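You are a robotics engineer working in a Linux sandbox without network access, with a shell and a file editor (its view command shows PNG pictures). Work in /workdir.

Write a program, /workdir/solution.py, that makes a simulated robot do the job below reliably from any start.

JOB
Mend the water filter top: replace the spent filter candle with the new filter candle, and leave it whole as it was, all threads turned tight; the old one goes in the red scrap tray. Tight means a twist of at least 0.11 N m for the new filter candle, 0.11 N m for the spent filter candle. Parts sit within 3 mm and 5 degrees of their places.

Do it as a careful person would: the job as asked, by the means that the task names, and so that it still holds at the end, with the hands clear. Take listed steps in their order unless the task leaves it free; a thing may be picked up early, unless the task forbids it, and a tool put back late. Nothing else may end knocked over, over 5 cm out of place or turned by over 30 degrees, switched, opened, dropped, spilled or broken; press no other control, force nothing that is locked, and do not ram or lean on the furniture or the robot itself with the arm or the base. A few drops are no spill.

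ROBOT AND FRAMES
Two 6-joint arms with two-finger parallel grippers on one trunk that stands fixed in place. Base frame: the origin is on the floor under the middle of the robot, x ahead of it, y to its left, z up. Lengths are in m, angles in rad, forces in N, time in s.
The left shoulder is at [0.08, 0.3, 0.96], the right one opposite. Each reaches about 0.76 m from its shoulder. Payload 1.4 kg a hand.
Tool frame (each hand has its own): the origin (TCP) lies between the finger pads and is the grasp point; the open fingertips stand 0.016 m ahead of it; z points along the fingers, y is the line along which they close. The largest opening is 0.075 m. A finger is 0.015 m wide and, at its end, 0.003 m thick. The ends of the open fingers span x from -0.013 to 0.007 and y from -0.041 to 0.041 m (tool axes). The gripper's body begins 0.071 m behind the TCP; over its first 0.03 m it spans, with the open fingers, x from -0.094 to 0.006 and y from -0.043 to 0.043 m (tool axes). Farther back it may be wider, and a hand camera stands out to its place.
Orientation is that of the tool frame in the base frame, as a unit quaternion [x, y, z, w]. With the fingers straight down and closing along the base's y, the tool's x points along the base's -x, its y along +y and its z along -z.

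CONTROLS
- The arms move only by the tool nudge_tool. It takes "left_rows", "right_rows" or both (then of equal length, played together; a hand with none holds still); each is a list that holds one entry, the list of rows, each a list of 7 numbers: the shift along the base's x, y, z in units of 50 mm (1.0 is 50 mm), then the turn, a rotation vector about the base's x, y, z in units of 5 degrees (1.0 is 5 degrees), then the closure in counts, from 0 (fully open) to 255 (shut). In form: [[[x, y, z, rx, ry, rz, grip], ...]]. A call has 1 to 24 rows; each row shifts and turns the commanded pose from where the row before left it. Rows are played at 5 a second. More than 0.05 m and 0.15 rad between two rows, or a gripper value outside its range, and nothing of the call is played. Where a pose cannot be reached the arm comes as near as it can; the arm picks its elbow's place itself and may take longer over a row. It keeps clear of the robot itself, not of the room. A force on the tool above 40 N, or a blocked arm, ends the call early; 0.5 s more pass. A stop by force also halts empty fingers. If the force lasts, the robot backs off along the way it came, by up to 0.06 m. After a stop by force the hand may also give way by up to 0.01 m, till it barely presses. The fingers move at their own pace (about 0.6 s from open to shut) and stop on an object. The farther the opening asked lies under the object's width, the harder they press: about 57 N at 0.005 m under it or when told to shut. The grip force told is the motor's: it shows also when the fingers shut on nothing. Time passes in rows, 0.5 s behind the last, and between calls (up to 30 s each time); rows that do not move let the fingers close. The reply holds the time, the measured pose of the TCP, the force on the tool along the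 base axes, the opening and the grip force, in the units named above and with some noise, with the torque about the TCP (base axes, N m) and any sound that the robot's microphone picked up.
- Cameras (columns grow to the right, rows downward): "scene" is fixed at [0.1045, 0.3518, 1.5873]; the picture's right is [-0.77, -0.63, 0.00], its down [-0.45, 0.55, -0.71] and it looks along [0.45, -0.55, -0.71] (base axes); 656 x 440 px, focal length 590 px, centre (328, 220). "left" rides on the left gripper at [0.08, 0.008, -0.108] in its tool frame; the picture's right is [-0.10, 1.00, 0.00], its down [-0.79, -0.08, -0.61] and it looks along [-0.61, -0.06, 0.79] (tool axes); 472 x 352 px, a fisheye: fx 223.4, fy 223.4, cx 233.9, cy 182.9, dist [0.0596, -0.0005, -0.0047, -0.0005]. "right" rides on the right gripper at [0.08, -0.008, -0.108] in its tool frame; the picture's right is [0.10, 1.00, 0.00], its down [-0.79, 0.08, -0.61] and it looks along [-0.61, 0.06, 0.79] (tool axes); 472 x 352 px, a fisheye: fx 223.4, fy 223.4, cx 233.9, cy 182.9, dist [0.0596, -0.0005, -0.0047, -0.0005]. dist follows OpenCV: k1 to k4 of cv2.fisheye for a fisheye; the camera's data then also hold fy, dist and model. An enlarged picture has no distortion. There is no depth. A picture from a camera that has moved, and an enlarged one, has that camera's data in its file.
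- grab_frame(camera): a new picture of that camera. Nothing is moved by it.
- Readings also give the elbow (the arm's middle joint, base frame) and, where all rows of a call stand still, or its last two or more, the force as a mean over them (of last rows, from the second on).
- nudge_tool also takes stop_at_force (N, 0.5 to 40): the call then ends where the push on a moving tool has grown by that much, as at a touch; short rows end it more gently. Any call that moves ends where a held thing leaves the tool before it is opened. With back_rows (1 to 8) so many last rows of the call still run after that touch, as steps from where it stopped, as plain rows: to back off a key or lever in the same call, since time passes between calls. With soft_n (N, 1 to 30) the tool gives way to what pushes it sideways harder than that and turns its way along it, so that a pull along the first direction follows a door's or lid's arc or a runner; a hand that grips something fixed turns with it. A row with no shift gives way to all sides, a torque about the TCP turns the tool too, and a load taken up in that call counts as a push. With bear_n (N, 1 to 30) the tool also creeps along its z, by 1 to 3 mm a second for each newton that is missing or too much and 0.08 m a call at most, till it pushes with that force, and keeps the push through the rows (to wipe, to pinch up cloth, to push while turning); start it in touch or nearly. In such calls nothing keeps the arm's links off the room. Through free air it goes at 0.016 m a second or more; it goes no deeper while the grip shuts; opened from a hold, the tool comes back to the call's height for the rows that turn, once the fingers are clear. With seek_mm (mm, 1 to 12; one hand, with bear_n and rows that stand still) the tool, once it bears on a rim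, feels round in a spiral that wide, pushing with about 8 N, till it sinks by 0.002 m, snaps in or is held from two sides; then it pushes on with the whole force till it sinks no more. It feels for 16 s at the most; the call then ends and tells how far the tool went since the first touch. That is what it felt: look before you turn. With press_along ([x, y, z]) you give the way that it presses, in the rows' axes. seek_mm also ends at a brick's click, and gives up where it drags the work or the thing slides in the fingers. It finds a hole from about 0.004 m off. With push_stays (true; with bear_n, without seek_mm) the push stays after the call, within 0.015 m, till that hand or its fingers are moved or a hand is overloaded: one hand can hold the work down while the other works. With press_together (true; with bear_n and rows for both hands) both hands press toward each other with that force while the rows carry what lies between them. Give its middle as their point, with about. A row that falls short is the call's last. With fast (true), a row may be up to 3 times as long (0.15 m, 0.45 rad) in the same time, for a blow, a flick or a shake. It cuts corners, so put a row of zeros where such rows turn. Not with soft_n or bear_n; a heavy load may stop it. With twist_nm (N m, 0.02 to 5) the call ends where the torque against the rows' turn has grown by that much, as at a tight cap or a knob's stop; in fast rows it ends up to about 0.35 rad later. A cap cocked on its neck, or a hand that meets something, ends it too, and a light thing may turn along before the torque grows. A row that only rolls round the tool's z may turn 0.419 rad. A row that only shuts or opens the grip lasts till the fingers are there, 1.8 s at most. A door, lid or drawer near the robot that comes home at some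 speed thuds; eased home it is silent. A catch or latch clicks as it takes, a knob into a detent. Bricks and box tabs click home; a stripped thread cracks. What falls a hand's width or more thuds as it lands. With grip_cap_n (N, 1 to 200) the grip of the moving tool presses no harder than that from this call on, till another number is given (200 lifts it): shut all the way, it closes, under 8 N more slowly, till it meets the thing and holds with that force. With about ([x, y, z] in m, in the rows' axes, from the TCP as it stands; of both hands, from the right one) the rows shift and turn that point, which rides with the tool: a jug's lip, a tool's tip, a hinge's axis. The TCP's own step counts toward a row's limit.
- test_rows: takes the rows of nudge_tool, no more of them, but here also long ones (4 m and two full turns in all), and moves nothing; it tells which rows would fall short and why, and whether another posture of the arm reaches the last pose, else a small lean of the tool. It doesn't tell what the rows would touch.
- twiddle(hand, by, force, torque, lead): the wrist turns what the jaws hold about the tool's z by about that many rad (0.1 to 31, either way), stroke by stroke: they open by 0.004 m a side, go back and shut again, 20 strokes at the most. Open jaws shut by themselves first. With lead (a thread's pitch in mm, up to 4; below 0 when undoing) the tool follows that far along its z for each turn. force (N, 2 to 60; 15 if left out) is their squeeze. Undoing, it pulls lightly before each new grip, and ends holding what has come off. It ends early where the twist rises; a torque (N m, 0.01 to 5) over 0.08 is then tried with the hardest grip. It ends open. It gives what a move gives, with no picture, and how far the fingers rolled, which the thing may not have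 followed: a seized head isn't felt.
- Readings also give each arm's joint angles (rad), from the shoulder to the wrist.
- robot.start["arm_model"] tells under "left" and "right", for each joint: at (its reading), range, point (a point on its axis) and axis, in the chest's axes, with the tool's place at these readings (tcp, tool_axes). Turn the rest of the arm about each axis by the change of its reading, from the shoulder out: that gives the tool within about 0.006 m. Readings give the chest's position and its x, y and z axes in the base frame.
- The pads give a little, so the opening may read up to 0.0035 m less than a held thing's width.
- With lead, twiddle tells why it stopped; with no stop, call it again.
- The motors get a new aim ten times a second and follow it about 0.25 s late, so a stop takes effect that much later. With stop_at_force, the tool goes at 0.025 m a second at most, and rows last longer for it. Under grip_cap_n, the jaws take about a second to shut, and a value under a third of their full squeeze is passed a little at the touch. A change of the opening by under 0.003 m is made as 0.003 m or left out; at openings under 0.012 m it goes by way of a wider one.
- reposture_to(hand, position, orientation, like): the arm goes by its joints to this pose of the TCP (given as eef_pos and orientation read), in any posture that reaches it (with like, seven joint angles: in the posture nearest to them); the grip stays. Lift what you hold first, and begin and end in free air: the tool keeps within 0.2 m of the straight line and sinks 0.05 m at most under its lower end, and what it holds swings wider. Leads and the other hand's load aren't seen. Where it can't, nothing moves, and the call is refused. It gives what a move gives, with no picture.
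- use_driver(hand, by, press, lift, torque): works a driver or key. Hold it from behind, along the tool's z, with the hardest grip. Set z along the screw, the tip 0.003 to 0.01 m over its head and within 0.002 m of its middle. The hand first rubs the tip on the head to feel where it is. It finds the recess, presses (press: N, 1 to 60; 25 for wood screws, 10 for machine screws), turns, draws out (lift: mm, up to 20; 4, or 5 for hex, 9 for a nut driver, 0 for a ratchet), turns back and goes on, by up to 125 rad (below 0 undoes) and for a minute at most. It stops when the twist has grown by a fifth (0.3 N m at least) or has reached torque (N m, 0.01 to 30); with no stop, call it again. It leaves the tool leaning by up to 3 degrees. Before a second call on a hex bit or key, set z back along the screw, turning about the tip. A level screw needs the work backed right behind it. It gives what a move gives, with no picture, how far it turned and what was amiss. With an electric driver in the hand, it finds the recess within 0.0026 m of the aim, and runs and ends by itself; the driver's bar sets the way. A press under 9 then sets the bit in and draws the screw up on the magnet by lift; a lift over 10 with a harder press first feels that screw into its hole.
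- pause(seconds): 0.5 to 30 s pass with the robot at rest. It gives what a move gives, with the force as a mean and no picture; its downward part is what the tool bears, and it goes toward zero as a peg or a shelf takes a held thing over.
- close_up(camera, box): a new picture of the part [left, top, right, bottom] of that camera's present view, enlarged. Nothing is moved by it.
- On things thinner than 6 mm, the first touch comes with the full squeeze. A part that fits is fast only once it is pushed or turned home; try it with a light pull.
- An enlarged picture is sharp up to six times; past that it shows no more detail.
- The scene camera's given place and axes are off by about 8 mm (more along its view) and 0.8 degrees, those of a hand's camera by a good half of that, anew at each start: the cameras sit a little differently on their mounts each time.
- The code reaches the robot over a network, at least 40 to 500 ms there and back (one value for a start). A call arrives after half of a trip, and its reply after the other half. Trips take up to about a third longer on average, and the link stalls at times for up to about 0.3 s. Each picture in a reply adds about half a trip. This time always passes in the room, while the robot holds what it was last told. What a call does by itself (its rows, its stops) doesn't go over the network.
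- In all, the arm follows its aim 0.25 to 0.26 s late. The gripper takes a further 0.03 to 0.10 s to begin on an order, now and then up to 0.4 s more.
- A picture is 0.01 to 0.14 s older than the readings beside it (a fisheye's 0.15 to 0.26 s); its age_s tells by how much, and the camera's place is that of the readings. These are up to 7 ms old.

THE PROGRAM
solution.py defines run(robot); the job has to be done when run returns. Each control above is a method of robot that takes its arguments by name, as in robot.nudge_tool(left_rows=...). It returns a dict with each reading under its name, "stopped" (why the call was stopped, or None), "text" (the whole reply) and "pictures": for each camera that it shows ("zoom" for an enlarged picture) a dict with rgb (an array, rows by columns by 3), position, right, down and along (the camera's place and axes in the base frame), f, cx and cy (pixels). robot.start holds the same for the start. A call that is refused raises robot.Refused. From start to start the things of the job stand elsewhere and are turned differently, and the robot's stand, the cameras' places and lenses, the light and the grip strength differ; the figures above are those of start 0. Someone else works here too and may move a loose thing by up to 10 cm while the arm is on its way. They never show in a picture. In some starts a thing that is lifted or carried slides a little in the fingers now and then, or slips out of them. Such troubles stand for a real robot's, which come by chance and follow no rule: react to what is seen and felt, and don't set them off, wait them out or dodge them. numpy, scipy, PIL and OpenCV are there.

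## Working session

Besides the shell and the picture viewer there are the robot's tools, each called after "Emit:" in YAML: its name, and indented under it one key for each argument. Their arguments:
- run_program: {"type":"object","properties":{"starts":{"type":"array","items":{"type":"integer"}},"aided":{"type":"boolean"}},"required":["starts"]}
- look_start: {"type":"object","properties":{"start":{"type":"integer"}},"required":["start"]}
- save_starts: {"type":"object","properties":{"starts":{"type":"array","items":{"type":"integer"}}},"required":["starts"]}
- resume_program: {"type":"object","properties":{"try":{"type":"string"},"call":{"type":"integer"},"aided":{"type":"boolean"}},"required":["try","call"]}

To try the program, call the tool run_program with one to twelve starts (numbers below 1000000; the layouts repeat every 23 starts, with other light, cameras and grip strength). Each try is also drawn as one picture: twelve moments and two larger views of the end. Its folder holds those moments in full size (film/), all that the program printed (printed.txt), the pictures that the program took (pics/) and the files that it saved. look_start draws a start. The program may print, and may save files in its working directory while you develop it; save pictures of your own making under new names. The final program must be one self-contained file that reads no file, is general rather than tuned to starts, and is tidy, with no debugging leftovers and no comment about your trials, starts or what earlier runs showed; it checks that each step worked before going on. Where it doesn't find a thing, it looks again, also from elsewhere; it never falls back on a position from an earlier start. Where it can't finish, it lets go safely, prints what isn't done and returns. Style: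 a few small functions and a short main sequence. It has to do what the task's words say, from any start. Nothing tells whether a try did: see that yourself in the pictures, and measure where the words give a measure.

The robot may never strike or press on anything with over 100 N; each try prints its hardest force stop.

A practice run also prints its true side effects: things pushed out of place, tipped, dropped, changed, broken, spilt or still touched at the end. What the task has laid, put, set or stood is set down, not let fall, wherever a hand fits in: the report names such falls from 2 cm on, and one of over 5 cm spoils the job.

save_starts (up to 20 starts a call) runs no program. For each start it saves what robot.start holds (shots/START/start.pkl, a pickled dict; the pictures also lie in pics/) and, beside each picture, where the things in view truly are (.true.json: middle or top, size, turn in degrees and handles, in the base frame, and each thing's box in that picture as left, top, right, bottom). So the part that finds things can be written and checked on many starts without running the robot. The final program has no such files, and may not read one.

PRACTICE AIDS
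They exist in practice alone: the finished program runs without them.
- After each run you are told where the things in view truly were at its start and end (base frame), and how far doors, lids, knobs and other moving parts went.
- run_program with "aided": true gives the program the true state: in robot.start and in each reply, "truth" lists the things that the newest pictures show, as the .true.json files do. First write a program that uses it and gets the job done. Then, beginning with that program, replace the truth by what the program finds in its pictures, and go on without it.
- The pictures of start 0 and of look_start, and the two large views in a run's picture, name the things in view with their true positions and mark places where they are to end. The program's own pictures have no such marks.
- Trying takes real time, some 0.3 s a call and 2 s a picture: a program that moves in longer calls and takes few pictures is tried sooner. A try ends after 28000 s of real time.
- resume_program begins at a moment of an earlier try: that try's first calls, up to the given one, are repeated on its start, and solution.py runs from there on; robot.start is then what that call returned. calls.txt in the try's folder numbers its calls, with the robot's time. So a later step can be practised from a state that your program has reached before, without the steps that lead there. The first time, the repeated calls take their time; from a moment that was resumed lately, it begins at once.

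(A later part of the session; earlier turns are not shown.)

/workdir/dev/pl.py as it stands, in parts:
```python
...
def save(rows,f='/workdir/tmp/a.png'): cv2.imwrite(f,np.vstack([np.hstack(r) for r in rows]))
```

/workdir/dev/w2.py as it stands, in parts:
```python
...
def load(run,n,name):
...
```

Emit:
run_program:
  starts: [233,234,235,236,237,238,239,240,241,242,243,244]
  aided: false

```text
start 233: the program ran to its end; ended at 732 s after 453 calls; force stops 0; side effects: none; picture: runs/029_start233/film.png
truly, at the start (base frame, m): chamber lid middle [0.547, -0.36, 0.889], turned -90.0 degrees; new filter candle middle [0.507, 0.055, 0.774], turned -102.0 degrees; red scrap tray top [0.502, -0.084, 0.751], turned -89.0 degrees; filter chamber middle [0.547, -0.36, 0.808], turned -90.0 degrees; scrap tray middle [0.502, -0.084, 0.762], turned -179.0 degrees; filter work board middle [0.547, -0.16, 0.748], turned -90.0 degrees; washing basket middle [0.62, 0.455, 0.78], turned 0.0 degrees; green school t-shirt middle [0.623, 0.461, 0.769], its own corners (two of the hem, then the upper outer ends) [[0.636, 0.428, 0.745], [0.64, 0.454, 0.74], [0.708, 0.519, 0.74], [0.521, 0.434, 0.74]], the middle of its top edge [0.605, 0.505, 0.741], 22% lying open
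truly, at the end (base frame, m): candle cage middle [0.544, -0.357, 0.804], turned -89.0 degrees; strainer dish middle [0.545, -0.357, 0.862], turned -90.0 degrees; chamber lid middle [0.545, -0.358, 0.889], turned -90.0 degrees; new filter candle middle [0.544, -0.358, 0.795], turned 103.0 degrees; spent filter candle middle [0.507, -0.081, 0.785], turned -58.0 degrees; red scrap tray top [0.502, -0.084, 0.751], turned -89.0 degrees; filter chamber middle [0.544, -0.358, 0.808], turned -92.0 degrees; scrap tray middle [0.502, -0.084, 0.762], turned -179.0 degrees; filter work board middle [0.547, -0.16, 0.748], turned -90.0 degrees; washing basket middle [0.62, 0.455, 0.78], turned 0.0 degrees; green school t-shirt middle [0.623, 0.461, 0.769], its own corners (two of the hem, then the upper outer ends) [[0.636, 0.428, 0.745], [0.64, 0.454, 0.74], [0.708, 0.519, 0.74], [0.521, 0.434, 0.74]], the middle of its top edge [0.605, 0.505, 0.741], 22% lying open

start 234: the program ran to its end; ended at 965 s after 542 calls; force stops 0; side effects: none; picture: runs/029_start234/film.png
truly, at the start (base frame, m): chamber lid middle [0.547, -0.36, 0.889], turned -90.0 degrees; new filter candle middle [0.525, 0.168, 0.774], turned -118.0 degrees; red scrap tray top [0.547, -0.108, 0.751], turned 97.0 degrees; filter chamber middle [0.547, -0.36, 0.808], turned -90.0 degrees; filter work board middle [0.547, -0.16, 0.748], turned -90.0 degrees; washing basket middle [0.62, 0.455, 0.78], turned 0.0 degrees; green school t-shirt middle [0.623, 0.461, 0.769], its own corners (two of the hem, then the upper outer ends) [[0.636, 0.428, 0.745], [0.64, 0.454, 0.74], [0.708, 0.519, 0.74], [0.521, 0.434, 0.74]], the middle of its top edge [0.605, 0.505, 0.741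], 22% lying open; scrap tray middle [0.547, -0.108, 0.762], turned 7.0 degrees
truly, at the end (base frame, m): candle cage middle [0.545, -0.358, 0.804], turned -89.0 degrees; strainer dish middle [0.543, -0.358, 0.862], turned -89.0 degrees; chamber lid middle [0.544, -0.357, 0.889], turned -89.0 degrees; new filter candle middle [0.544, -0.358, 0.795], turned 101.0 degrees; spent filter candle middle [0.555, -0.104, 0.785], turned -58.0 degrees; red scrap tray top [0.547, -0.108, 0.751], turned 97.0 degrees; filter chamber middle [0.544, -0.358, 0.808], turned -90.0 degrees; filter work board middle [0.547, -0.16, 0.748], turned -90.0 degrees; scrap tray middle [0.547, -0.108, 0.762], turned 7.0 degrees; washing basket middle [0.62, 0.455, 0.78], turned 0.0 degrees; green school t-shirt middle [0.623, 0.461, 0.769], its own corners (two of the hem, then the upper outer ends) [[0.636, 0.428, 0.745], [0.64, 0.454, 0.74], [0.708, 0.519, 0.74], [0.521, 0.434, 0.74]], the middle of its top edge [0.605, 0.505, 0.741], 22% lying open

start 235: the program ran to its end; ended at 886 s after 518 calls; force stops 0; side effects: none; picture: runs/029_start235/film.png
truly, at the start (base frame, m): chamber lid middle [0.497, -0.31, 0.889], turned -90.0 degrees; new filter candle middle [0.484, 0.198, 0.774], turned -46.0 degrees; red scrap tray top [0.41, 0.018, 0.751], turned 10.0 degrees; scrap tray middle [0.41, 0.018, 0.762], turned -80.0 degrees; washing basket middle [0.57, 0.505, 0.78], turned 0.0 degrees; green school t-shirt middle [0.573, 0.511, 0.769], its own corners (two of the hem, then the upper outer ends) [[0.586, 0.478, 0.745], [0.59, 0.504, 0.74], [0.658, 0.569, 0.74], [0.471, 0.484, 0.74]], the middle of its top edge [0.555, 0.555, 0.741],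 22% lying open
truly, at the end (base frame, m): candle cage middle [0.484, -0.309, 0.804], turned -89.0 degrees; strainer dish middle [0.482, -0.308, 0.862], turned -91.0 degrees; carbon cartridge middle [0.482, -0.309, 0.871], turned -91.0 degrees; chamber lid middle [0.484, -0.307, 0.889], turned -87.0 degrees; new filter candle middle [0.483, -0.308, 0.795], turned 111.0 degrees; spent filter candle middle [0.411, 0.021, 0.785], turned -23.0 degrees; red scrap tray top [0.41, 0.018, 0.751], turned 9.0 degrees; filter chamber middle [0.483, -0.308, 0.808], turned -95.0 degrees; scrap tray middle [0.41, 0.018, 0.762], turned -81.0 degrees; filter work board middle [0.497, -0.11, 0.748], turned -90.0 degrees; washing basket middle [0.57, 0.505, 0.78], turned 0.0 degrees; green school t-shirt middle [0.573, 0.511, 0.769], its own corners (two of the hem, then the upper outer ends) [[0.586, 0.478, 0.745], [0.59, 0.504, 0.74], [0.658, 0.569, 0.74], [0.471, 0.484, 0.74]], the middle of its top edge [0.555, 0.555, 0.741], 22% lying open
stopped in row 12 (right hand): the held thing left the tool; the commanded pose is now the measured one

start 236: the program ran to its end; ended at 897 s after 541 calls; force stops 0; side effects: none; picture: runs/029_start236/film.png
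truly, at the start (base frame, m): chamber lid middle [0.547, -0.36, 0.889], turned -90.0 degrees; new filter candle middle [0.498, 0.117, 0.774], turned -151.0 degrees; red scrap tray top [0.596, -0.148, 0.751], turned -74.0 degrees; filter chamber middle [0.547, -0.36, 0.808], turned -90.0 degrees; filter work board middle [0.547, -0.16, 0.748], turned -90.0 degrees; washing basket middle [0.62, 0.455, 0.78], turned 0.0 degrees; green school t-shirt middle [0.623, 0.461, 0.769], its own corners (two of the hem, then the upper outer ends) [[0.636, 0.428, 0.745], [0.64, 0.454, 0.74], [0.708, 0.519, 0.74], [0.521, 0.434, 0.74]], the middle of its top edge [0.605, 0.505, 0.741], 22% lying open
truly, at the end (base frame, m): candle cage middle [0.548, -0.36, 0.804], turned -88.0 degrees; strainer dish middle [0.548, -0.358, 0.862], turned -87.0 degrees; chamber lid middle [0.549, -0.359, 0.889], turned -86.0 degrees; new filter candle middle [0.549, -0.359, 0.795], turned 90.0 degrees; spent filter candle middle [0.593, -0.149, 0.785], turned -62.0 degrees; red scrap tray top [0.598, -0.148, 0.751], turned -74.0 degrees; filter chamber middle [0.549, -0.359, 0.808], turned -91.0 degrees; filter work board middle [0.547, -0.16, 0.748], turned -90.0 degrees; scrap tray middle [0.598, -0.148, 0.762], turned -164.0 degrees; washing basket middle [0.62, 0.455, 0.78], turned 0.0 degrees; green school t-shirt middle [0.623, 0.461, 0.769], its own corners (two of the hem, then the upper outer ends) [[0.636, 0.428, 0.745], [0.64, 0.454, 0.74], [0.708, 0.519, 0.74], [0.521, 0.434, 0.74]], the middle of its top edge [0.605, 0.505, 0.741], 22% lying open
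stopped in row 7 (right hand): the held thing left the tool; the commanded pose is now the measured one

start 237: the program ran to its end; ended at 769 s after 440 calls; force stops 0; side effects: none; picture: runs/029_start237/film.png
truly, at the start (base frame, m): chamber lid middle [0.397, -0.26, 0.889], turned -90.0 degrees; new filter candle middle [0.408, 0.266, 0.774], turned -18.0 degrees; red scrap tray top [0.431, -0.011, 0.751], turned -139.0 degrees; filter chamber middle [0.397, -0.26, 0.808], turned -90.0 degrees; filter work board middle [0.397, -0.06, 0.748], turned -90.0 degrees; washing basket middle [0.47, 0.555, 0.78], turned 0.0 degrees; green school t-shirt middle [0.473, 0.561, 0.769], its own corners (two of the hem, then the upper outer ends) [[0.486, 0.528, 0.745], [0.49, 0.554, 0.74], [0.558, 0.619, 0.74], [0.371, 0.534, 0.74]], the middle of its top edge [0.455, 0.605, 0.741], 22% lying open; scrap tray middle [0.431, -0.011, 0.762], turned 131.0 degrees
truly, at the end (base frame, m): candle cage middle [0.394, -0.258, 0.804], turned -91.0 degrees; chamber lid middle [0.394, -0.258, 0.889], turned -90.0 degrees; new filter candle middle [0.393, -0.258, 0.795], turned -48.0 degrees; spent filter candle middle [0.435, -0.008, 0.785], turned -63.0 degrees; red scrap tray top [0.431, -0.011, 0.751], turned -139.0 degrees; filter chamber middle [0.393, -0.258, 0.808], turned -90.0 degrees; filter work board middle [0.397, -0.06, 0.748], turned -90.0 degrees; washing basket middle [0.47, 0.555, 0.78], turned 0.0 degrees; green school t-shirt middle [0.473, 0.561, 0.769], its own corners (two of the hem, then the upper outer ends) [[0.486, 0.528, 0.745], [0.49, 0.554, 0.74], [0.558, 0.619, 0.74], [0.371, 0.534, 0.74]], the middle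 of its top edge [0.455, 0.605, 0.741], 22% lying open; scrap tray middle [0.431, -0.011, 0.762], turned 131.0 degrees

start 238: the program ran to its end; ended at 767 s after 493 calls; force stops 0; side effects: none; picture: runs/029_start238/film.png
truly, at the start (base frame, m): chamber lid middle [0.497, -0.36, 0.889], turned -90.0 degrees; new filter candle middle [0.502, 0.064, 0.774], turned 17.0 degrees; red scrap tray top [0.493, -0.172, 0.751], turned -68.0 degrees; filter chamber middle [0.497, -0.36, 0.808], turned -90.0 degrees; scrap tray middle [0.493, -0.172, 0.762], turned -158.0 degrees; filter work board middle [0.497, -0.16, 0.748], turned -90.0 degrees; green school t-shirt middle [0.573, 0.461, 0.769], its own corners (two of the hem, then the upper outer ends) [[0.586, 0.428, 0.745], [0.59, 0.454, 0.74], [0.658, 0.519, 0.74], [0.471, 0.434, 0.74]], the middle of its top edge [0.555, 0.505, 0.741], 22% lying open; washing basket middle [0.57, 0.455, 0.78], turned 0.0 degrees
truly, at the end (base frame, m): candle cage middle [0.496, -0.358, 0.804], turned -88.0 degrees; strainer dish middle [0.495, -0.357, 0.862], turned -89.0 degrees; chamber lid middle [0.497, -0.357, 0.889], turned -87.0 degrees; new filter candle middle [0.496, -0.356, 0.795], turned 88.0 degrees; spent filter candle middle [0.492, -0.171, 0.785], turned -64.0 degrees; red scrap tray top [0.493, -0.172, 0.751], turned -68.0 degrees; filter chamber middle [0.496, -0.356, 0.808], turned -92.0 degrees; scrap tray middle [0.493, -0.172, 0.762], turned -158.0 degrees; filter work board middle [0.497, -0.16, 0.748], turned -90.0 degrees; green school t-shirt middle [0.573, 0.461, 0.769], its own corners (two of the hem, then the upper outer ends) [[0.586, 0.428, 0.745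], [0.59, 0.454, 0.74], [0.658, 0.519, 0.74], [0.471, 0.434, 0.74]], the middle of its top edge [0.555, 0.505, 0.741], 22% lying open; washing basket middle [0.57, 0.455, 0.78], turned 0.0 degrees

start 239: the program ran to its end; ended at 851 s after 574 calls; force stops 0; side effects: none; picture: runs/029_start239/film.png
truly, at the start (base frame, m): chamber lid middle [0.547, -0.31, 0.889], turned -90.0 degrees; new filter candle middle [0.545, 0.16, 0.774], turned 94.0 degrees; red scrap tray top [0.477, 0.004, 0.751], turned -131.0 degrees; filter chamber middle [0.547, -0.31, 0.808], turned -90.0 degrees; filter work board middle [0.547, -0.11, 0.748], turned -90.0 degrees; scrap tray middle [0.477, 0.004, 0.762], turned 139.0 degrees
truly, at the end (base frame, m): candle cage middle [0.541, -0.31, 0.804], turned -94.0 degrees; strainer dish middle [0.539, -0.31, 0.862], turned -91.0 degrees; chamber lid middle [0.541, -0.311, 0.889], turned -92.0 degrees; new filter candle middle [0.54, -0.31, 0.795], turned 104.0 degrees; spent filter candle middle [0.479, 0.003, 0.785], turned -50.0 degrees; red scrap tray top [0.478, 0.005, 0.751], turned -131.0 degrees; filter chamber middle [0.54, -0.31, 0.808], turned -95.0 degrees; filter work board middle [0.547, -0.11, 0.748], turned -90.0 degrees; scrap tray middle [0.478, 0.005, 0.762], turned 139.0 degrees

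start 240: the program ran to its end; ended at 1067 s after 603 calls; force stops 0; side effects: none; picture: runs/029_start240/film.png
truly, at the start (base frame, m): chamber lid middle [0.497, -0.26, 0.889], turned -90.0 degrees; new filter candle middle [0.497, 0.183, 0.774], turned 13.0 degrees; red scrap tray top [0.421, 0.029, 0.751], turned 159.0 degrees; filter chamber middle [0.497, -0.26, 0.808], turned -90.0 degrees; filter work board middle [0.497, -0.06, 0.748], turned -90.0 degrees; scrap tray middle [0.421, 0.029, 0.762], turned 69.0 degrees
truly, at the end (base frame, m): candle cage middle [0.505, -0.255, 0.804], turned -90.0 degrees; strainer dish middle [0.503, -0.256, 0.862], turned -95.0 degrees; carbon cartridge middle [0.503, -0.257, 0.871], turned -94.0 degrees; chamber lid middle [0.505, -0.255, 0.889], turned -91.0 degrees; new filter candle middle [0.503, -0.255, 0.795], turned 163.0 degrees; spent filter candle middle [0.414, -0.001, 0.785], turned -51.0 degrees; filter chamber middle [0.503, -0.255, 0.808], turned -95.0 degrees; scrap tray middle [0.428, 0.029, 0.762], turned 67.0 degrees; filter work board middle [0.497, -0.06, 0.748], turned -90.0 degrees; washing basket middle [0.57, 0.555, 0.78], turned 0.0 degrees; green school t-shirt middle [0.573, 0.561, 0.769], its own corners (two of the hem, then the upper outer ends) [[0.586, 0.528, 0.745], [0.59, 0.554, 0.74], [0.658, 0.619, 0.74], [0.471, 0.534, 0.74]], the middle of its top edge [0.555, 0.605, 0.741], 22% lying open
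stopped in row 12 (left hand): the held thing left the tool; the commanded pose is now the measured one

start 241: the program ran to its end; ended at 918 s after 499 calls; force stops 0; side effects: none; picture: runs/029_start241/film.png
truly, at the start (base frame, m): chamber lid middle [0.447, -0.31, 0.889], turned -90.0 degrees; new filter candle middle [0.429, 0.233, 0.774], turned 8.0 degrees; red scrap tray top [0.417, 0.002, 0.751], turned -36.0 degrees; green school t-shirt middle [0.523, 0.511, 0.769], its own corners (two of the hem, then the upper outer ends) [[0.536, 0.478, 0.745], [0.54, 0.504, 0.74], [0.608, 0.569, 0.74], [0.421, 0.484, 0.74]], the middle of its top edge [0.505, 0.555, 0.741], 22% lying open; washing basket middle [0.52, 0.505, 0.78], turned 0.0 degrees; scrap tray middle [0.417, 0.002, 0.762], turned -126.0 degrees; filter chamber middle [0.447, -0.31, 0.808], turned -90.0 degrees
truly, at the end (base frame, m): candle cage middle [0.441, -0.306, 0.804], turned -90.0 degrees; strainer dish middle [0.44, -0.305, 0.862], turned -90.0 degrees; carbon cartridge middle [0.439, -0.305, 0.871], turned -89.0 degrees; chamber lid middle [0.441, -0.305, 0.889], turned -93.0 degrees; new filter candle middle [0.441, -0.306, 0.795], turned 154.0 degrees; spent filter candle middle [0.42, 0.005, 0.785], turned -45.0 degrees; red scrap tray top [0.417, 0.002, 0.751], turned -36.0 degrees; filter chamber middle [0.441, -0.306, 0.808], turned -95.0 degrees; filter work board middle [0.447, -0.11, 0.748], turned -90.0 degrees; green school t-shirt middle [0.523, 0.511, 0.769], its own corners (two of the hem, then the upper outer ends) [[0.536, 0.478, 0.745], [0.54, 0.504, 0.74], [0.608, 0.569, 0.74], [0.421, 0.484, 0.74]], the middle of its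 top edge [0.505, 0.555, 0.741], 22% lying open; washing basket middle [0.52, 0.505, 0.78], turned 0.0 degrees; scrap tray middle [0.417, 0.002, 0.762], turned -126.0 degrees
the lid is not where it was

start 242: the program ran to its end; ended at 878 s after 577 calls; force stops 0; side effects: none; picture: runs/029_start242/film.png
truly, at the start (base frame, m): chamber lid middle [0.547, -0.36, 0.889], turned -90.0 degrees; new filter candle middle [0.505, 0.043, 0.774], turned -77.0 degrees; red scrap tray top [0.546, -0.078, 0.751], turned 120.0 degrees; washing basket middle [0.62, 0.455, 0.78], turned 0.0 degrees; green school t-shirt middle [0.623, 0.461, 0.769], its own corners (two of the hem, then the upper outer ends) [[0.636, 0.428, 0.745], [0.64, 0.454, 0.74], [0.708, 0.519, 0.74], [0.521, 0.434, 0.74]], the middle of its top edge [0.605, 0.505, 0.741], 22% lying open
truly, at the end (base frame, m): candle cage middle [0.533, -0.352, 0.804], turned -87.0 degrees; strainer dish middle [0.534, -0.353, 0.862], turned -87.0 degrees; chamber lid middle [0.536, -0.353, 0.889], turned -89.0 degrees; new filter candle middle [0.534, -0.352, 0.795], turned 89.0 degrees; spent filter candle middle [0.549, -0.074, 0.785], turned -52.0 degrees; red scrap tray top [0.546, -0.078, 0.751], turned 120.0 degrees; filter chamber middle [0.534, -0.352, 0.808], turned -96.0 degrees; filter work board middle [0.547, -0.16, 0.748], turned -90.0 degrees; scrap tray middle [0.546, -0.078, 0.762], turned 30.0 degrees; washing basket middle [0.62, 0.455, 0.78], turned 0.0 degrees; green school t-shirt middle [0.623, 0.461, 0.769], its own corners (two of the hem, then the upper outer ends) [[0.636, 0.428, 0.745], [0.64, 0.454, 0.74], [0.708, 0.519, 0.74], [0.521,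 0.434, 0.74]], the middle of its top edge [0.605, 0.505, 0.741], 22% lying open

start 243: the program ran to its end; ended at 779 s after 523 calls; force stops 0; side effects: none; picture: runs/029_start243/film.png
truly, at the start (base frame, m): chamber lid middle [0.447, -0.26, 0.889], turned -90.0 degrees; new filter candle middle [0.489, 0.004, 0.774], turned 130.0 degrees; red scrap tray top [0.316, -0.023, 0.751], turned 47.0 degrees; filter chamber middle [0.447, -0.26, 0.808], turned -90.0 degrees; scrap tray middle [0.316, -0.023, 0.762], turned -43.0 degrees; filter work board middle [0.447, -0.06, 0.748], turned -90.0 degrees; washing basket middle [0.52, 0.555, 0.78], turned 0.0 degrees; green school t-shirt middle [0.523, 0.561, 0.769], its own corners (two of the hem, then the upper outer ends) [[0.536, 0.528, 0.745], [0.54, 0.554, 0.74], [0.608, 0.619, 0.74], [0.421, 0.534, 0.74]], the middle of its top edge [0.505, 0.605, 0.741], 22% lying open
truly, at the end (base frame, m): candle cage middle [0.442, -0.261, 0.804], turned -90.0 degrees; strainer dish middle [0.44, -0.261, 0.862], turned -91.0 degrees; carbon cartridge middle [0.44, -0.26, 0.871], turned -90.0 degrees; chamber lid middle [0.442, -0.26, 0.889], turned -91.0 degrees; new filter candle middle [0.441, -0.261, 0.795], turned 114.0 degrees; spent filter candle middle [0.312, -0.023, 0.785], turned -50.0 degrees; red scrap tray top [0.316, -0.023, 0.751], turned 47.0 degrees; filter chamber middle [0.441, -0.261, 0.808], turned -97.0 degrees; scrap tray middle [0.316, -0.023, 0.762], turned -43.0 degrees; filter work board middle [0.447, -0.06, 0.748], turned -90.0 degrees; washing basket middle [0.52, 0.555, 0.78], turned 0.0 degrees; green school t-shirt middle [0.523, 0.561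, 0.769], its own corners (two of the hem, then the upper outer ends) [[0.536, 0.528, 0.745], [0.54, 0.554, 0.74], [0.608, 0.619, 0.74], [0.421, 0.534, 0.74]], the middle of its top edge [0.505, 0.605, 0.741], 22% lying open

start 244: the program ran to its end; ended at 927 s after 586 calls; force stops 0; side effects: none; picture: runs/029_start244/film.png
truly, at the start (base frame, m): chamber lid middle [0.447, -0.26, 0.889], turned -90.0 degrees; new filter candle middle [0.43, 0.395, 0.769], turned -84.0 degrees; red scrap tray top [0.398, 0.102, 0.751], turned -61.0 degrees; filter chamber middle [0.447, -0.26, 0.808], turned -90.0 degrees; scrap tray middle [0.398, 0.102, 0.762], turned -151.0 degrees; filter work board middle [0.447, -0.06, 0.748], turned -90.0 degrees; washing basket middle [0.52, 0.557, 0.78], turned 0.0 degrees; green school t-shirt middle [0.523, 0.563, 0.769], its own corners (two of the hem, then the upper outer ends) [[0.536, 0.529, 0.745], [0.54, 0.556, 0.74], [0.609, 0.62, 0.74], [0.421, 0.536, 0.74]], the middle of its top edge [0.505, 0.606, 0.741], 22% lying open
truly, at the end (base frame, m): candle cage middle [0.443, -0.256, 0.804], turned -90.0 degrees; strainer dish middle [0.44, -0.256, 0.862], turned -89.0 degrees; carbon cartridge middle [0.441, -0.256, 0.871], turned -89.0 degrees; chamber lid middle [0.442, -0.257, 0.889], turned -92.0 degrees; new filter candle middle [0.442, -0.256, 0.795], turned -104.0 degrees; spent filter candle middle [0.404, 0.106, 0.785], turned -51.0 degrees; red scrap tray top [0.399, 0.103, 0.751], turned -61.0 degrees; filter chamber middle [0.442, -0.256, 0.808], turned -95.0 degrees; scrap tray middle [0.399, 0.103, 0.762], turned -151.0 degrees; filter work board middle [0.447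, -0.06, 0.748], turned -90.0 degrees; washing basket middle [0.52, 0.559, 0.78], turned -1.0 degrees; green school t-shirt middle [0.523, 0.564, 0.769], its own corners (two of the hem, then the upper outer ends) [[0.536, 0.531, 0.745], [0.54, 0.558, 0.74], [0.609, 0.622, 0.74], [0.421, 0.538, 0.74]], the middle of its top edge [0.506, 0.608, 0.741], 22% lying open
```

View /workdir/runs/029_start237/film.png

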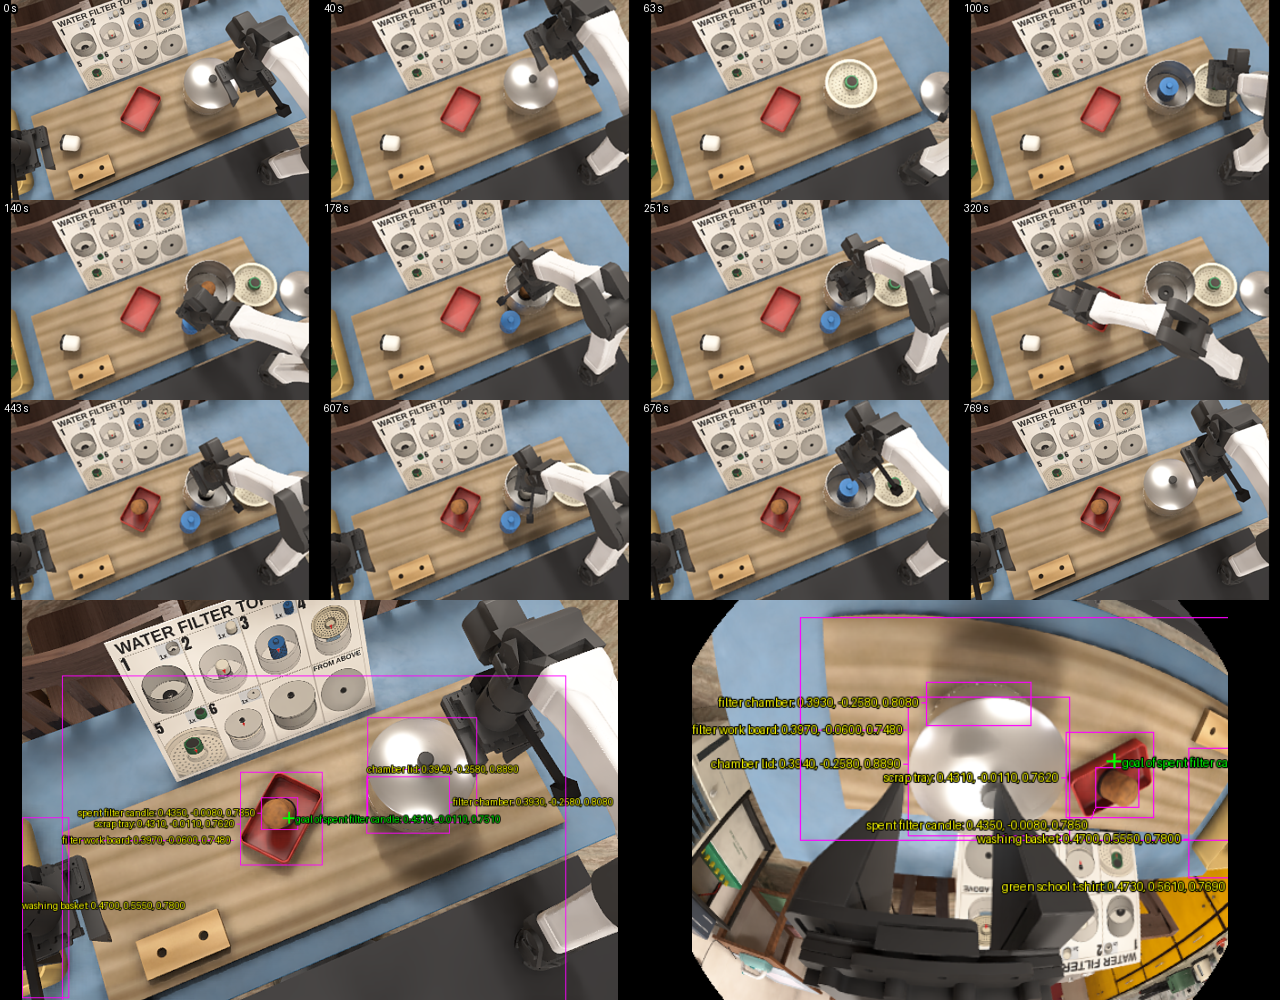

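View /workdir/runs/029_start242/film.png

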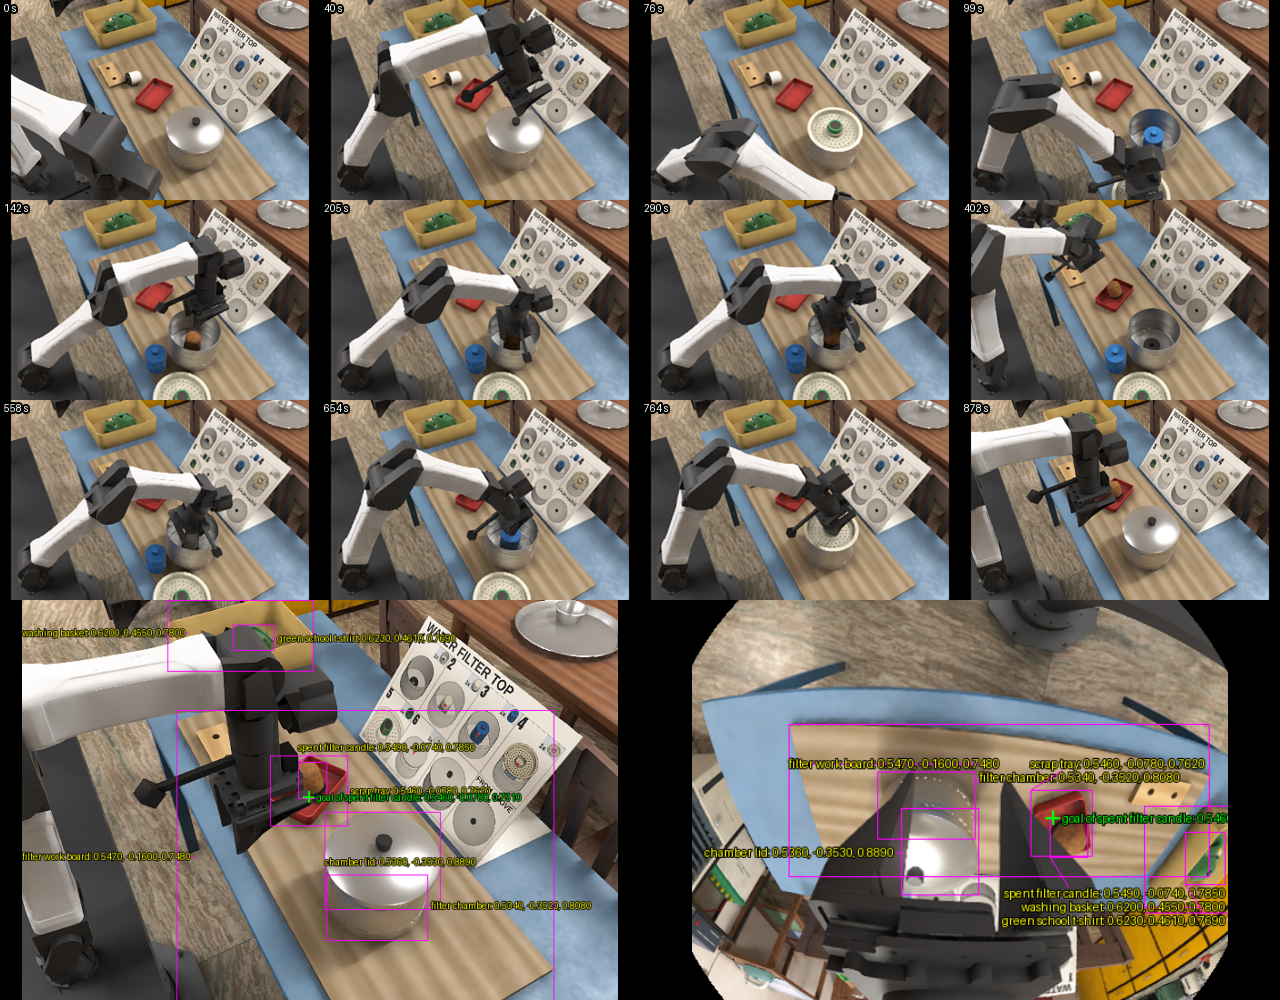

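```bash
cd /workdir && ls runs/029_start242 runs/029_start242/film; ls runs/029_start242/pics | tail -8; cat shots/0/pics/*scene*.true.json 2>/dev/null | head -c 3500; ls shots/0 shots/0/pics
```

```text
runs/029_start242:
calls.txt
film
film.png
pics
printed.txt
solution.py

runs/029_start242/film:
00_0s.png
01_40s.png
02_76s.png
03_99s.png
04_142s.png
05_205s.png
06_290s.png
07_402s.png
08_558s.png
09_654s.png
10_764s.png
11_878s.png
601_right.json
601_right.png
606_right.json
606_right.png
614_right.json
614_right.png
629_right.json
629_right.png
{"time_s": 0.0, "things": [{"name": "chamber lid", "centre": [0.547, -0.31, 0.889], "size": [0.186, 0.186, 0.05], "yaw": -90.0, "tilt": 0, "foot_top_z": [0.864, 0.914], "box": [315, 162, 418, 234]}, {"name": "new filter candle", "centre": [0.505, 0.145, 0.774], "size": [0.057, 0.057, 0.069], "yaw": 13.0, "tilt": 95, "foot_top_z": [0.735, 0.813], "box": [187, 392, 224, 430]}, {"name": "red scrap tray", "top": [0.532, -0.123, 0.751], "size": [0.09, 0.14], "yaw": 66.0}, {"name": "filter chamber", "centre": [0.547, -0.31, 0.808], "size": [0.17, 0.17, 0.122], "yaw": -90.0, "tilt": 0, "foot_top_z": [0.747, 0.869], "box": [319, 212, 412, 274]}, {"name": "scrap tray", "centre": [0.532, -0.123, 0.762], "size": [0.15, 0.1, 0.03], "yaw": -24.0, "tilt": 0, "foot_top_z": [0.747, 0.777], "box": [264, 259, 349, 346]}, {"name": "filter work board", "centre": [0.547, -0.11, 0.748], "size": [0.88, 0.34, 0.026], "yaw": -90.0, "tilt": 0, "foot_top_z": [0.735, 0.761], "box": [6, 151, 490, 440]}]}shots/0:
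pics
start.pkl

shots/0/pics:
000_left.json
000_left.png
000_left.true.json
000_right.json
000_right.png
000_right.true.json
000_scene.json
000_scene.png
000_scene.true.json
```

```bash
cd /workdir && tail -75 runs/029_start237/calls.txt | cut -c1-200 | head -30; ls runs/029_start237/pics | grep png | tail -9; cat dev/tq2.py; python3 - <<'E'
from PIL import Image
import glob
fs=sorted(glob.glob('/workdir/runs/029_start237/pics/*_right.png'),key=lambda f:int(f.split('/')[-1].split('_')[0]))[-9:]
W=Image.new('RGB',(472*3,352*3))
for i,f in enumerate(fs): W.paste(Image.open(f),(472*(i%3),352*(i//3)))
W.save('/workdir/tmp/a.png')
E
```

```text
366 650.8 s nudge_tool
367 653.2 s nudge_tool
368 654.5 s pause
369 654.8 s grab_frame
370 656.9 s nudge_tool
371 659.0 s nudge_tool
372 663.0 s nudge_tool
373 664.3 s pause
374 664.6 s grab_frame
375 667.0 s nudge_tool
376 668.7 s nudge_tool
377 670.0 s nudge_tool
378 671.2 s nudge_tool
379 672.8 s nudge_tool
380 675.7 s nudge_tool
381 677.0 s nudge_tool
382 678.3 s pause
383 678.6 s grab_frame
384 680.3 s nudge_tool
385 681.7 s nudge_tool
386 683.0 s pause
387 683.2 s grab_frame
388 686.1 s nudge_tool
389 687.5 s nudge_tool
390 688.8 s pause
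391 689.1 s grab_frame
392 690.6 s nudge_tool
393 693.1 s nudge_tool
394 694.4 s pause
395 694.7 s grab_frame
441_right.png
445_right.png
452_right.png
461_right.png
465_right.png
469_right.png
474_right.png
482_right.png
490_right.png
import re,glob,sys,pickle,numpy as np,cv2
im=np.full((700,1400,3),255,np.uint8); rng=np.random.default_rng(0)
def X(a): return int(700+a*8)
def Y(t): return int(620-t*1000)
for t in np.arange(0,.61,.1): cv2.line(im,(0,Y(t)),(1400,Y(t)),(220,220,220)); cv2.putText(im,'%.1f'%t,(2,Y(t)),0,.5,(0,0,0))
for a in range(-80,90,10): cv2.line(im,(X(a),0),(X(a),700),(220,220,220)); cv2.putText(im,str(1080+a),(X(a),690),0,.5,(0,0,0))
for d in sorted(sum([glob.glob(f'/workdir/runs/{r}_start*/dev.txt') for r in sys.argv[1:]],[])):
    log=pickle.load(open(d[:-7]+'log.pkl','rb')); idx=[]; ins=None
    for l in open(d):
        m=re.match(r'(\d+) \d+ tighten.twist PUSH (\d+)',l)
        if m: idx.append((int(m[1]),int(m[2])))
        m=re.match(r'(\d+) \d+ start_thread INS True',l)
        if m: ins=int(m[1])
    if not idx or ins is None: continue
    T={}; rel={}; ch={}
    for i,e in enumerate(log):
        for t in e[2].get('truth') or []: T[t['name']]=t
        if 'new filter candle' in T and 'filter chamber' in T: rel[i]=T['new filter candle']['yaw']-T['filter chamber']['yaw']; ch[i]=T['filter chamber']['yaw']
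    ang=lambda i:(rel[ins]-rel[i]+180)%360-180
    P=[(ang(i),log[i][2]['right_torque'][2],p,ch[i]) for i,p in idx[-10:]]
    col=tuple(int(c) for c in rng.integers(0,200,3))
    for a,b in zip(P,P[1:]): cv2.line(im,(X(a[0]),Y(a[1])),(X(b[0]),Y(b[1])),col,1,cv2.LINE_AA)
    for a in P: cv2.circle(im,(X(a[0]),Y(a[1])),5 if a[2]>5 else 2,col,-1 if a[2]<6 else 1)
    print(d.split('/')[-2],' '.join('%d:%.2f(%d)'%(a[0],a[1],a[3]) for a in P[-6:]),'end',ang(len(log)-1))
cv2.imwrite('/workdir/tmp/a.png',im)
```

View /workdir/tmp/a.png

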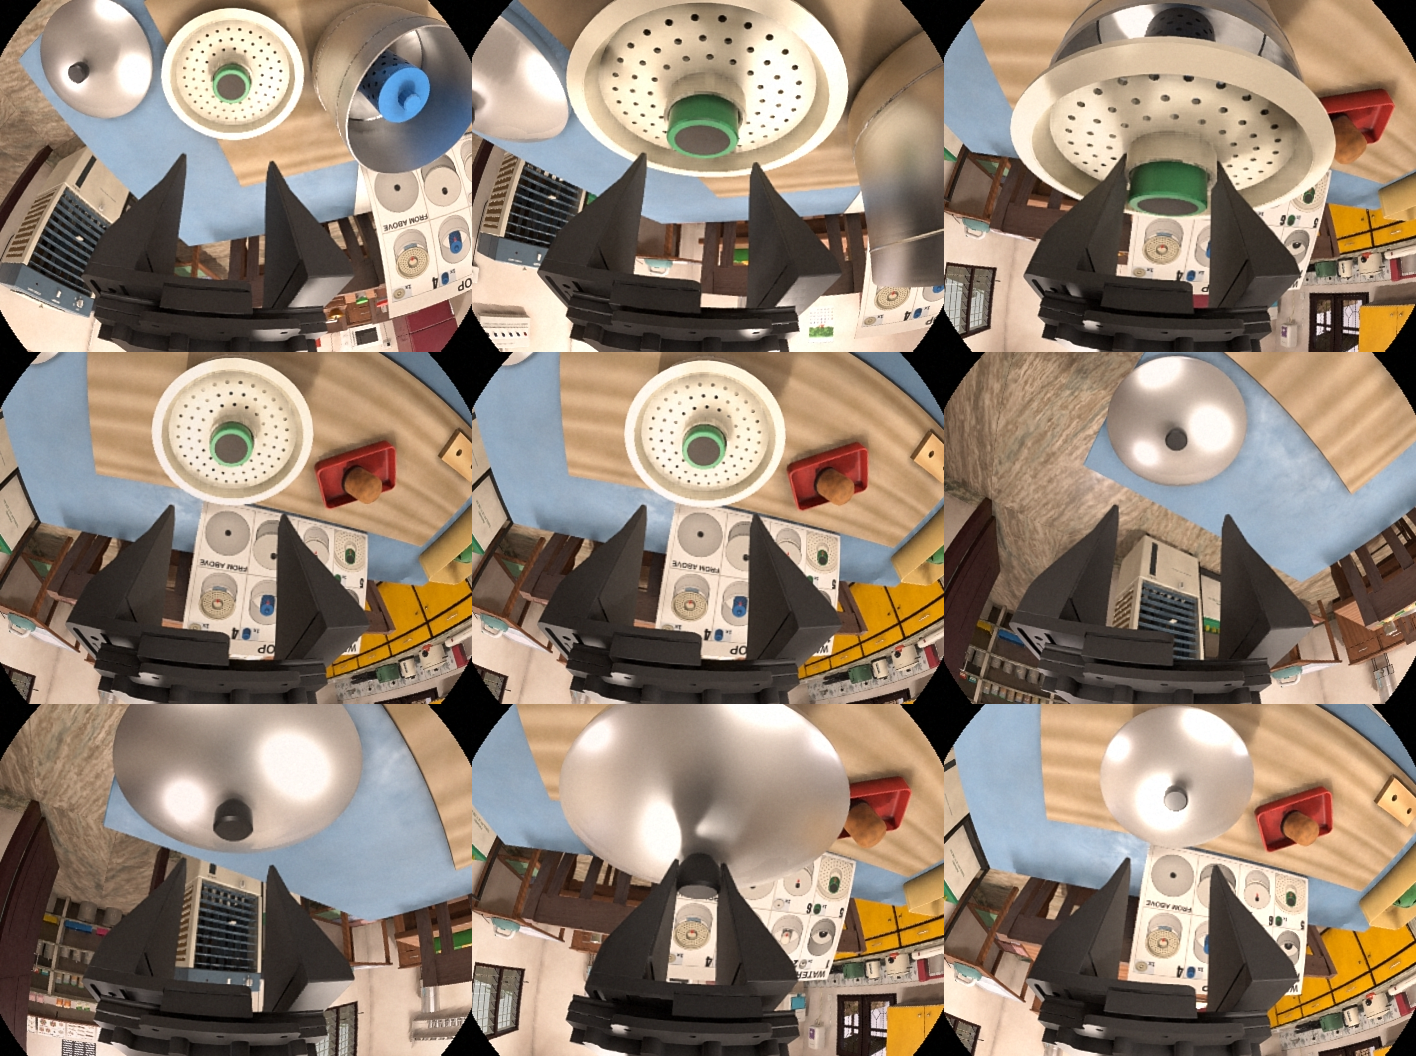

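```bash
cd /workdir && cat > dev/yaw.py <<'E'
import re,glob,sys,pickle,numpy as np
for d in sorted(sum([glob.glob(f'/workdir/runs/{r}_start*/dev.txt') for r in sys.argv[1:]],[])):
    log=pickle.load(open(d[:-7]+'log.pkl','rb')); T={}; S=[]
    for e in log:
        for t in e[2].get('truth') or []: T[t['name']]=t
        S.append(dict(T))
    marks=[]; last=None
    for l in open(d):
        m=re.match(r'(\d+) \d+ (\w+)',l)
        if m and m[2] in('lift_out','unscrew','scrap','start_thread','tighten','put_back') and m[2]!=last: marks.append((int(m[1]),m[2])); last=m[2]
    def ch(i):
        c=S[i].get('filter chamber'); return '%d'%(c['yaw']+90) if c else '?'
    tw=[int(l.split()[0]) for l in open(d) if 'tighten.twist PUSH' in l]
    def y(n,i): return '%d'%(S[i][n]['yaw']+90) if n in S[i] else '?'
    print(d.split('/')[-2][4:],' '.join(f'{n[:5]}:{ch(i)}' for i,n in marks),'| last',[ch(i) for i in tw[-5:]],'| end ch',ch(-1),'parts',[y(n,-1) for n in('candle cage','strainer dish','chamber lid')])
E
python3 dev/yaw.py 025; python3 dev/tq2.py 025
```

```text
start185 lift_:0 unscr:0 scrap:0 start:0 tight:0 put_b:-5 | last ['0', '0', '0', '-4', '-5'] | end ch -5 parts ['-1', '-1', '1']
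start186 lift_:0 unscr:0 scrap:0 start:0 tight:2 put_b:-1 | last ['2', '2', '2', '1', '-1'] | end ch -1 parts ['-1', '-1', '0']
start187 lift_:0 unscr:0 scrap:0 start:0 tight:0 put_b:-5 | last ['0', '0', '0', '-3', '-5'] | end ch -5 parts ['2', '4', '4']
start188 lift_:0 unscr:0 scrap:3 start:3 tight:4 put_b:0 | last ['3', '3', '3', '2', '0'] | end ch 0 parts ['3', '0', '1']
start189 lift_:0 unscr:0 scrap:2 start:2 tight:3 put_b:-2 | last ['2', '2', '2', '-1', '-2'] | end ch -2 parts ['-3', '0', '0']
start190 lift_:0 unscr:0 scrap:0 start:0 tight:0 put_b:-1 | last ['0', '0', '0', '0', '-1'] | end ch -1 parts ['2', '5', '1']
start191 lift_:0 unscr:0 scrap:0 start:0 tight:0 put_b:-5 | last ['0', '0', '0', '-3', '-5'] | end ch -5 parts ['1', '0', '0']
start192 lift_:0 unscr:0 scrap:2 start:2 tight:3 put_b:-2 | last ['3', '3', '3', '-1', '-2'] | end ch -2 parts ['1', '2', '2']
start193 lift_:0 unscr:0 scrap:0 start:0 tight:1 put_b:-3 | last ['0', '0', '0', '-2', '-3'] | end ch -3 parts ['2', '0', '0']
start194 lift_:0 unscr:0 scrap:1 | last [] | end ch 1 parts ['2', '-24', '-51']
start195 lift_:0 unscr:0 scrap:1 start:1 tight:0 put_b:-2 | last ['0', '0', '0', '0', '-2'] | end ch -2 parts ['0', '0', '0']
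start207 lift_:0 unscr:0 scrap:1 start:1 tight:1 put_b:1 | last ['1', '1', '1', '1', '1'] | end ch 1 parts ['0', '0', '0']
025_start185 -17:0.10(-90) -10:0.17(-90) -4:0.16(-90) 1:0.19(-90) 1:0.38(-94) 1:0.55(-95) end 1.0
025_start186 -20:0.13(-88) -14:0.14(-88) -7:0.15(-88) -2:0.23(-88) 0:0.41(-89) 0:0.37(-91) end 0.0
025_start187 -17:0.09(-90) -11:0.13(-90) -5:0.16(-90) 1:0.16(-90) 1:0.50(-93) 0:0.45(-95) end 0.0
025_start188 -20:0.09(-87) -14:0.08(-87) -8:0.18(-87) -3:0.13(-87) 0:0.40(-88) 0:0.51(-90) end 0.0
025_start189 -5:0.11(-88) 1:0.14(-88) 6:0.20(-88) 12:0.23(-88) 14:0.39(-91) 14:0.43(-92) end 14.0
025_start190 -22:0.09(-90) -17:0.10(-90) -11:0.18(-90) -6:0.18(-90) -1:0.33(-90) -1:0.48(-91) end -1.0
025_start191 -15:0.13(-90) -8:0.17(-90) -3:0.17(-90) 1:0.19(-90) 4:0.35(-93) 3:0.42(-95) end 3.0
025_start192 -18:0.11(-87) -12:0.21(-87) -6:0.20(-87) -1:0.22(-87) 0:0.35(-91) 0:0.40(-92) end 0.0
025_start193 -20:0.11(-90) -14:0.15(-90) -8:0.17(-90) -2:0.21(-90) 0:0.38(-92) 0:0.45(-93) end 0.0
025_start195 -22:0.08(-90) -15:0.15(-90) -10:0.20(-90) -4:0.19(-90) 0:0.44(-90) -1:0.44(-92) end -1.0
025_start207 -22:0.08(-89) -16:0.12(-89) -10:0.11(-89) -5:0.16(-89) 0:0.36(-89) 0:0.50(-89) end 0.0
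```

```bash
cd /workdir && for s in 235 236 240 241; do echo == $s; cat runs/029_start$s/printed.txt; grep -v "nudge_tool$\|pause$\|grab_frame$" runs/029_start$s/calls.txt | head -5; done; head -5 runs/029_start240/calls.txt; ls runs/029_start240/pics | grep png | tr '\n' ' '
```

```text
== 235
stopped in row 12 (right hand): the held thing left the tool; the commanded pose is now the measured one
== 236
stopped in row 7 (right hand): the held thing left the tool; the commanded pose is now the measured one
== 240
stopped in row 12 (left hand): the held thing left the tool; the commanded pose is now the measured one
== 241
the lid is not where it was
1 1.9 s nudge_tool
2 3.4 s nudge_tool
3 4.7 s pause
4 5.1 s grab_frame
5 6.6 s pause
000_left.png 000_right.png 000_scene.png 004_right.png 007_right.png 012_right.png 017_right.png 022_right.png 027_right.png 032_right.png 037_right.png 042_right.png 047_right.png 058_right.png 067_right.png 072_right.png 077_right.png 085_right.png 093_right.png 098_right.png 103_right.png 109_right.png 117_right.png 122_right.png 126_right.png 200_right.png 205_right.png 209_right.png 217_right.png 222_right.png 226_left.png 228_left.png 232_left.png 237_left.png 241_left.png 245_left.png 250_left.png 254_left.png 259_left.png 274_left.png 278_left.png 282_left.png 287_left.png 291_left.png 295_left.png 300_left.png 303_left.png 319_left.png 323_left.png 327_left.png 331_left.png 336_left.png 340_left.png 349_left.png 355_right.png 358_right.png 373_right.png 376_right.png 392_right.png 399_right.png 403_right.png 494_right.png 499_right.png 503_right.png 509_right.png 521_right.png 526_right.png 530_right.png 537_right.png 542_right.png 556_right.png 560_right.png 575_right.png 579_right.png 595_right.png 599_right.png 603_right.png 608_right.png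 611_right.png 614_right.png 621_right.png 634_right.png 638_right.png 658_right.png 
```

View /workdir/runs/029_start240/film.png

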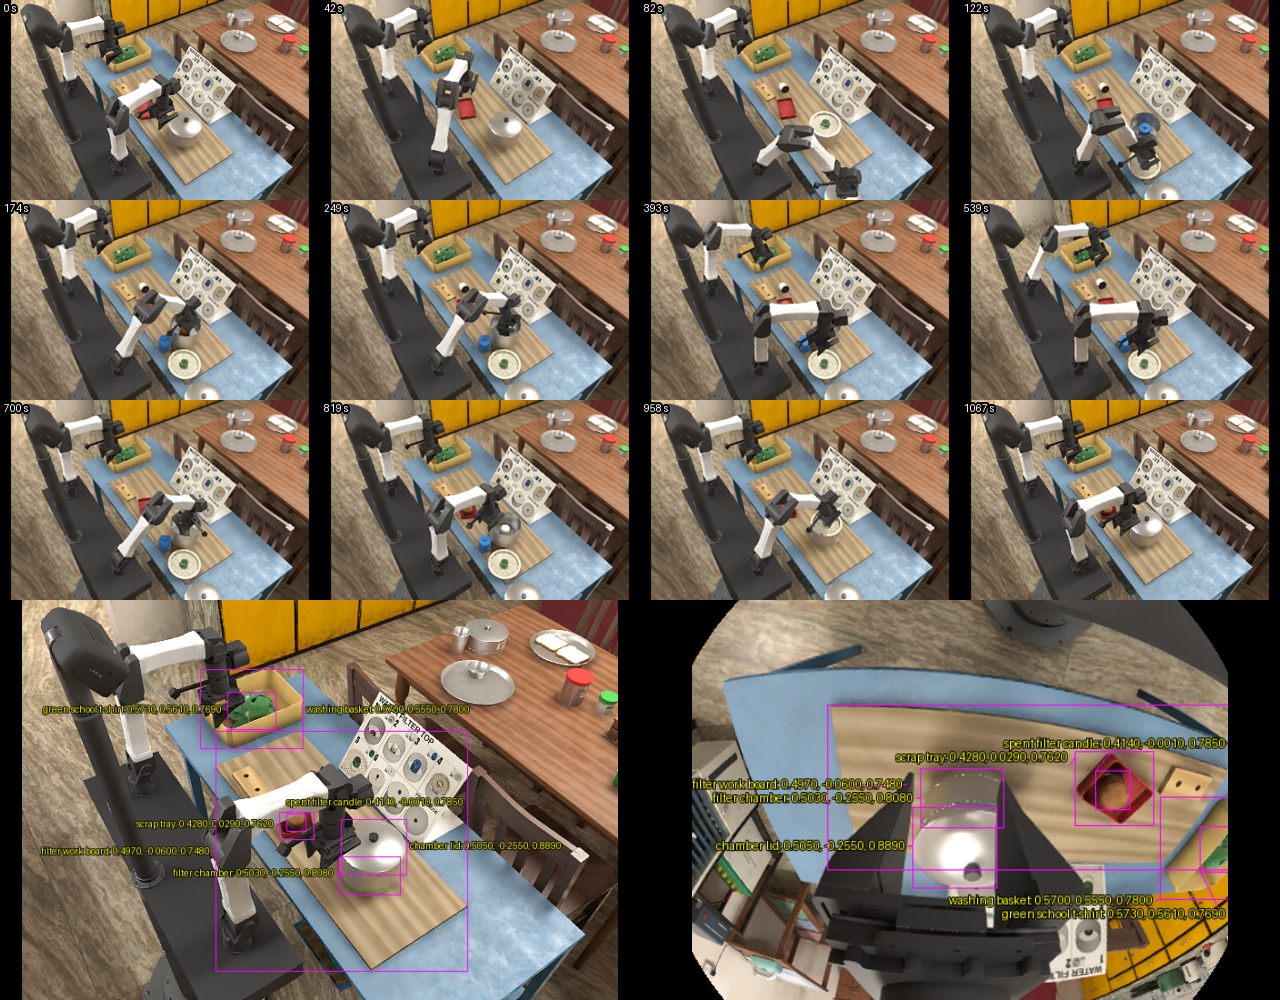

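```bash
cd /workdir && cat > dev/mg.py <<'E'
# montage: mg.py RUNDIR COLS WIDTH from to
import sys,glob
from PIL import Image,ImageDraw
d,cols,w,a,b=sys.argv[1],*map(int,sys.argv[2:6])
k=lambda f:int(f.split('/')[-1].split('_')[0])
fs=[f for f in sorted(glob.glob(f'/workdir/runs/{d}/pics/*.png'),key=k) if a<=k(f)<=b and 'scene' not in f]
h=w*352//472
W=Image.new('RGB',(w*cols,h*((len(fs)+cols-1)//cols)))
for i,f in enumerate(fs):
    im=Image.open(f).resize((w,h)); ImageDraw.Draw(im).text((2,2),f.split('/')[-1][:-4],fill='yellow'); W.paste(im,(w*(i%cols),h*(i//cols)))
W.save(sys.argv[6] if len(sys.argv)>6 else '/workdir/tmp/a.png')
E
python3 dev/mg.py 029_start240 5 280 205 349; for s in 235 236; do ls runs/029_start$s/pics | grep png | sed 's/.png//;s/_right/r/;s/_left/l/' | tr '\n' ' '; echo; done
```

```text
000l 000r 000_scene 005r 007r 012r 017r 022r 027r 032r 037r 042r 047r 056r 066r 071r 077r 086r 094r 099r 104r 110r 118r 122r 127r 201r 209r 213r 217r 222r 226r 235r 239r 242r 251r 255r 260l 262l 266l 270l 275l 279l 283l 287l 292l 300l 305r 309r 320r 325r 335r 343r 348r 442r 446r 450r 462r 473r 477r 481r 485r 492r 502r 506r 510r 515r 521r 530r 535r 549r 554r 569r 
000l 000r 000_scene 004r 007r 012r 017r 022r 027r 032r 037r 042r 047r 056r 065r 070r 076r 086r 094r 099r 104r 118r 126r 131r 135r 212r 218r 227r 238r 243r 247l 249l 253l 258l 262l 266l 271l 275l 280l 288l 293r 296r 310r 315r 327r 335r 340r 435r 439r 443r 454r 468r 472r 476r 480r 492r 496r 500r 508r 519r 524r 538r 542r 547r 552r 558r 569r 573r 593r 
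```

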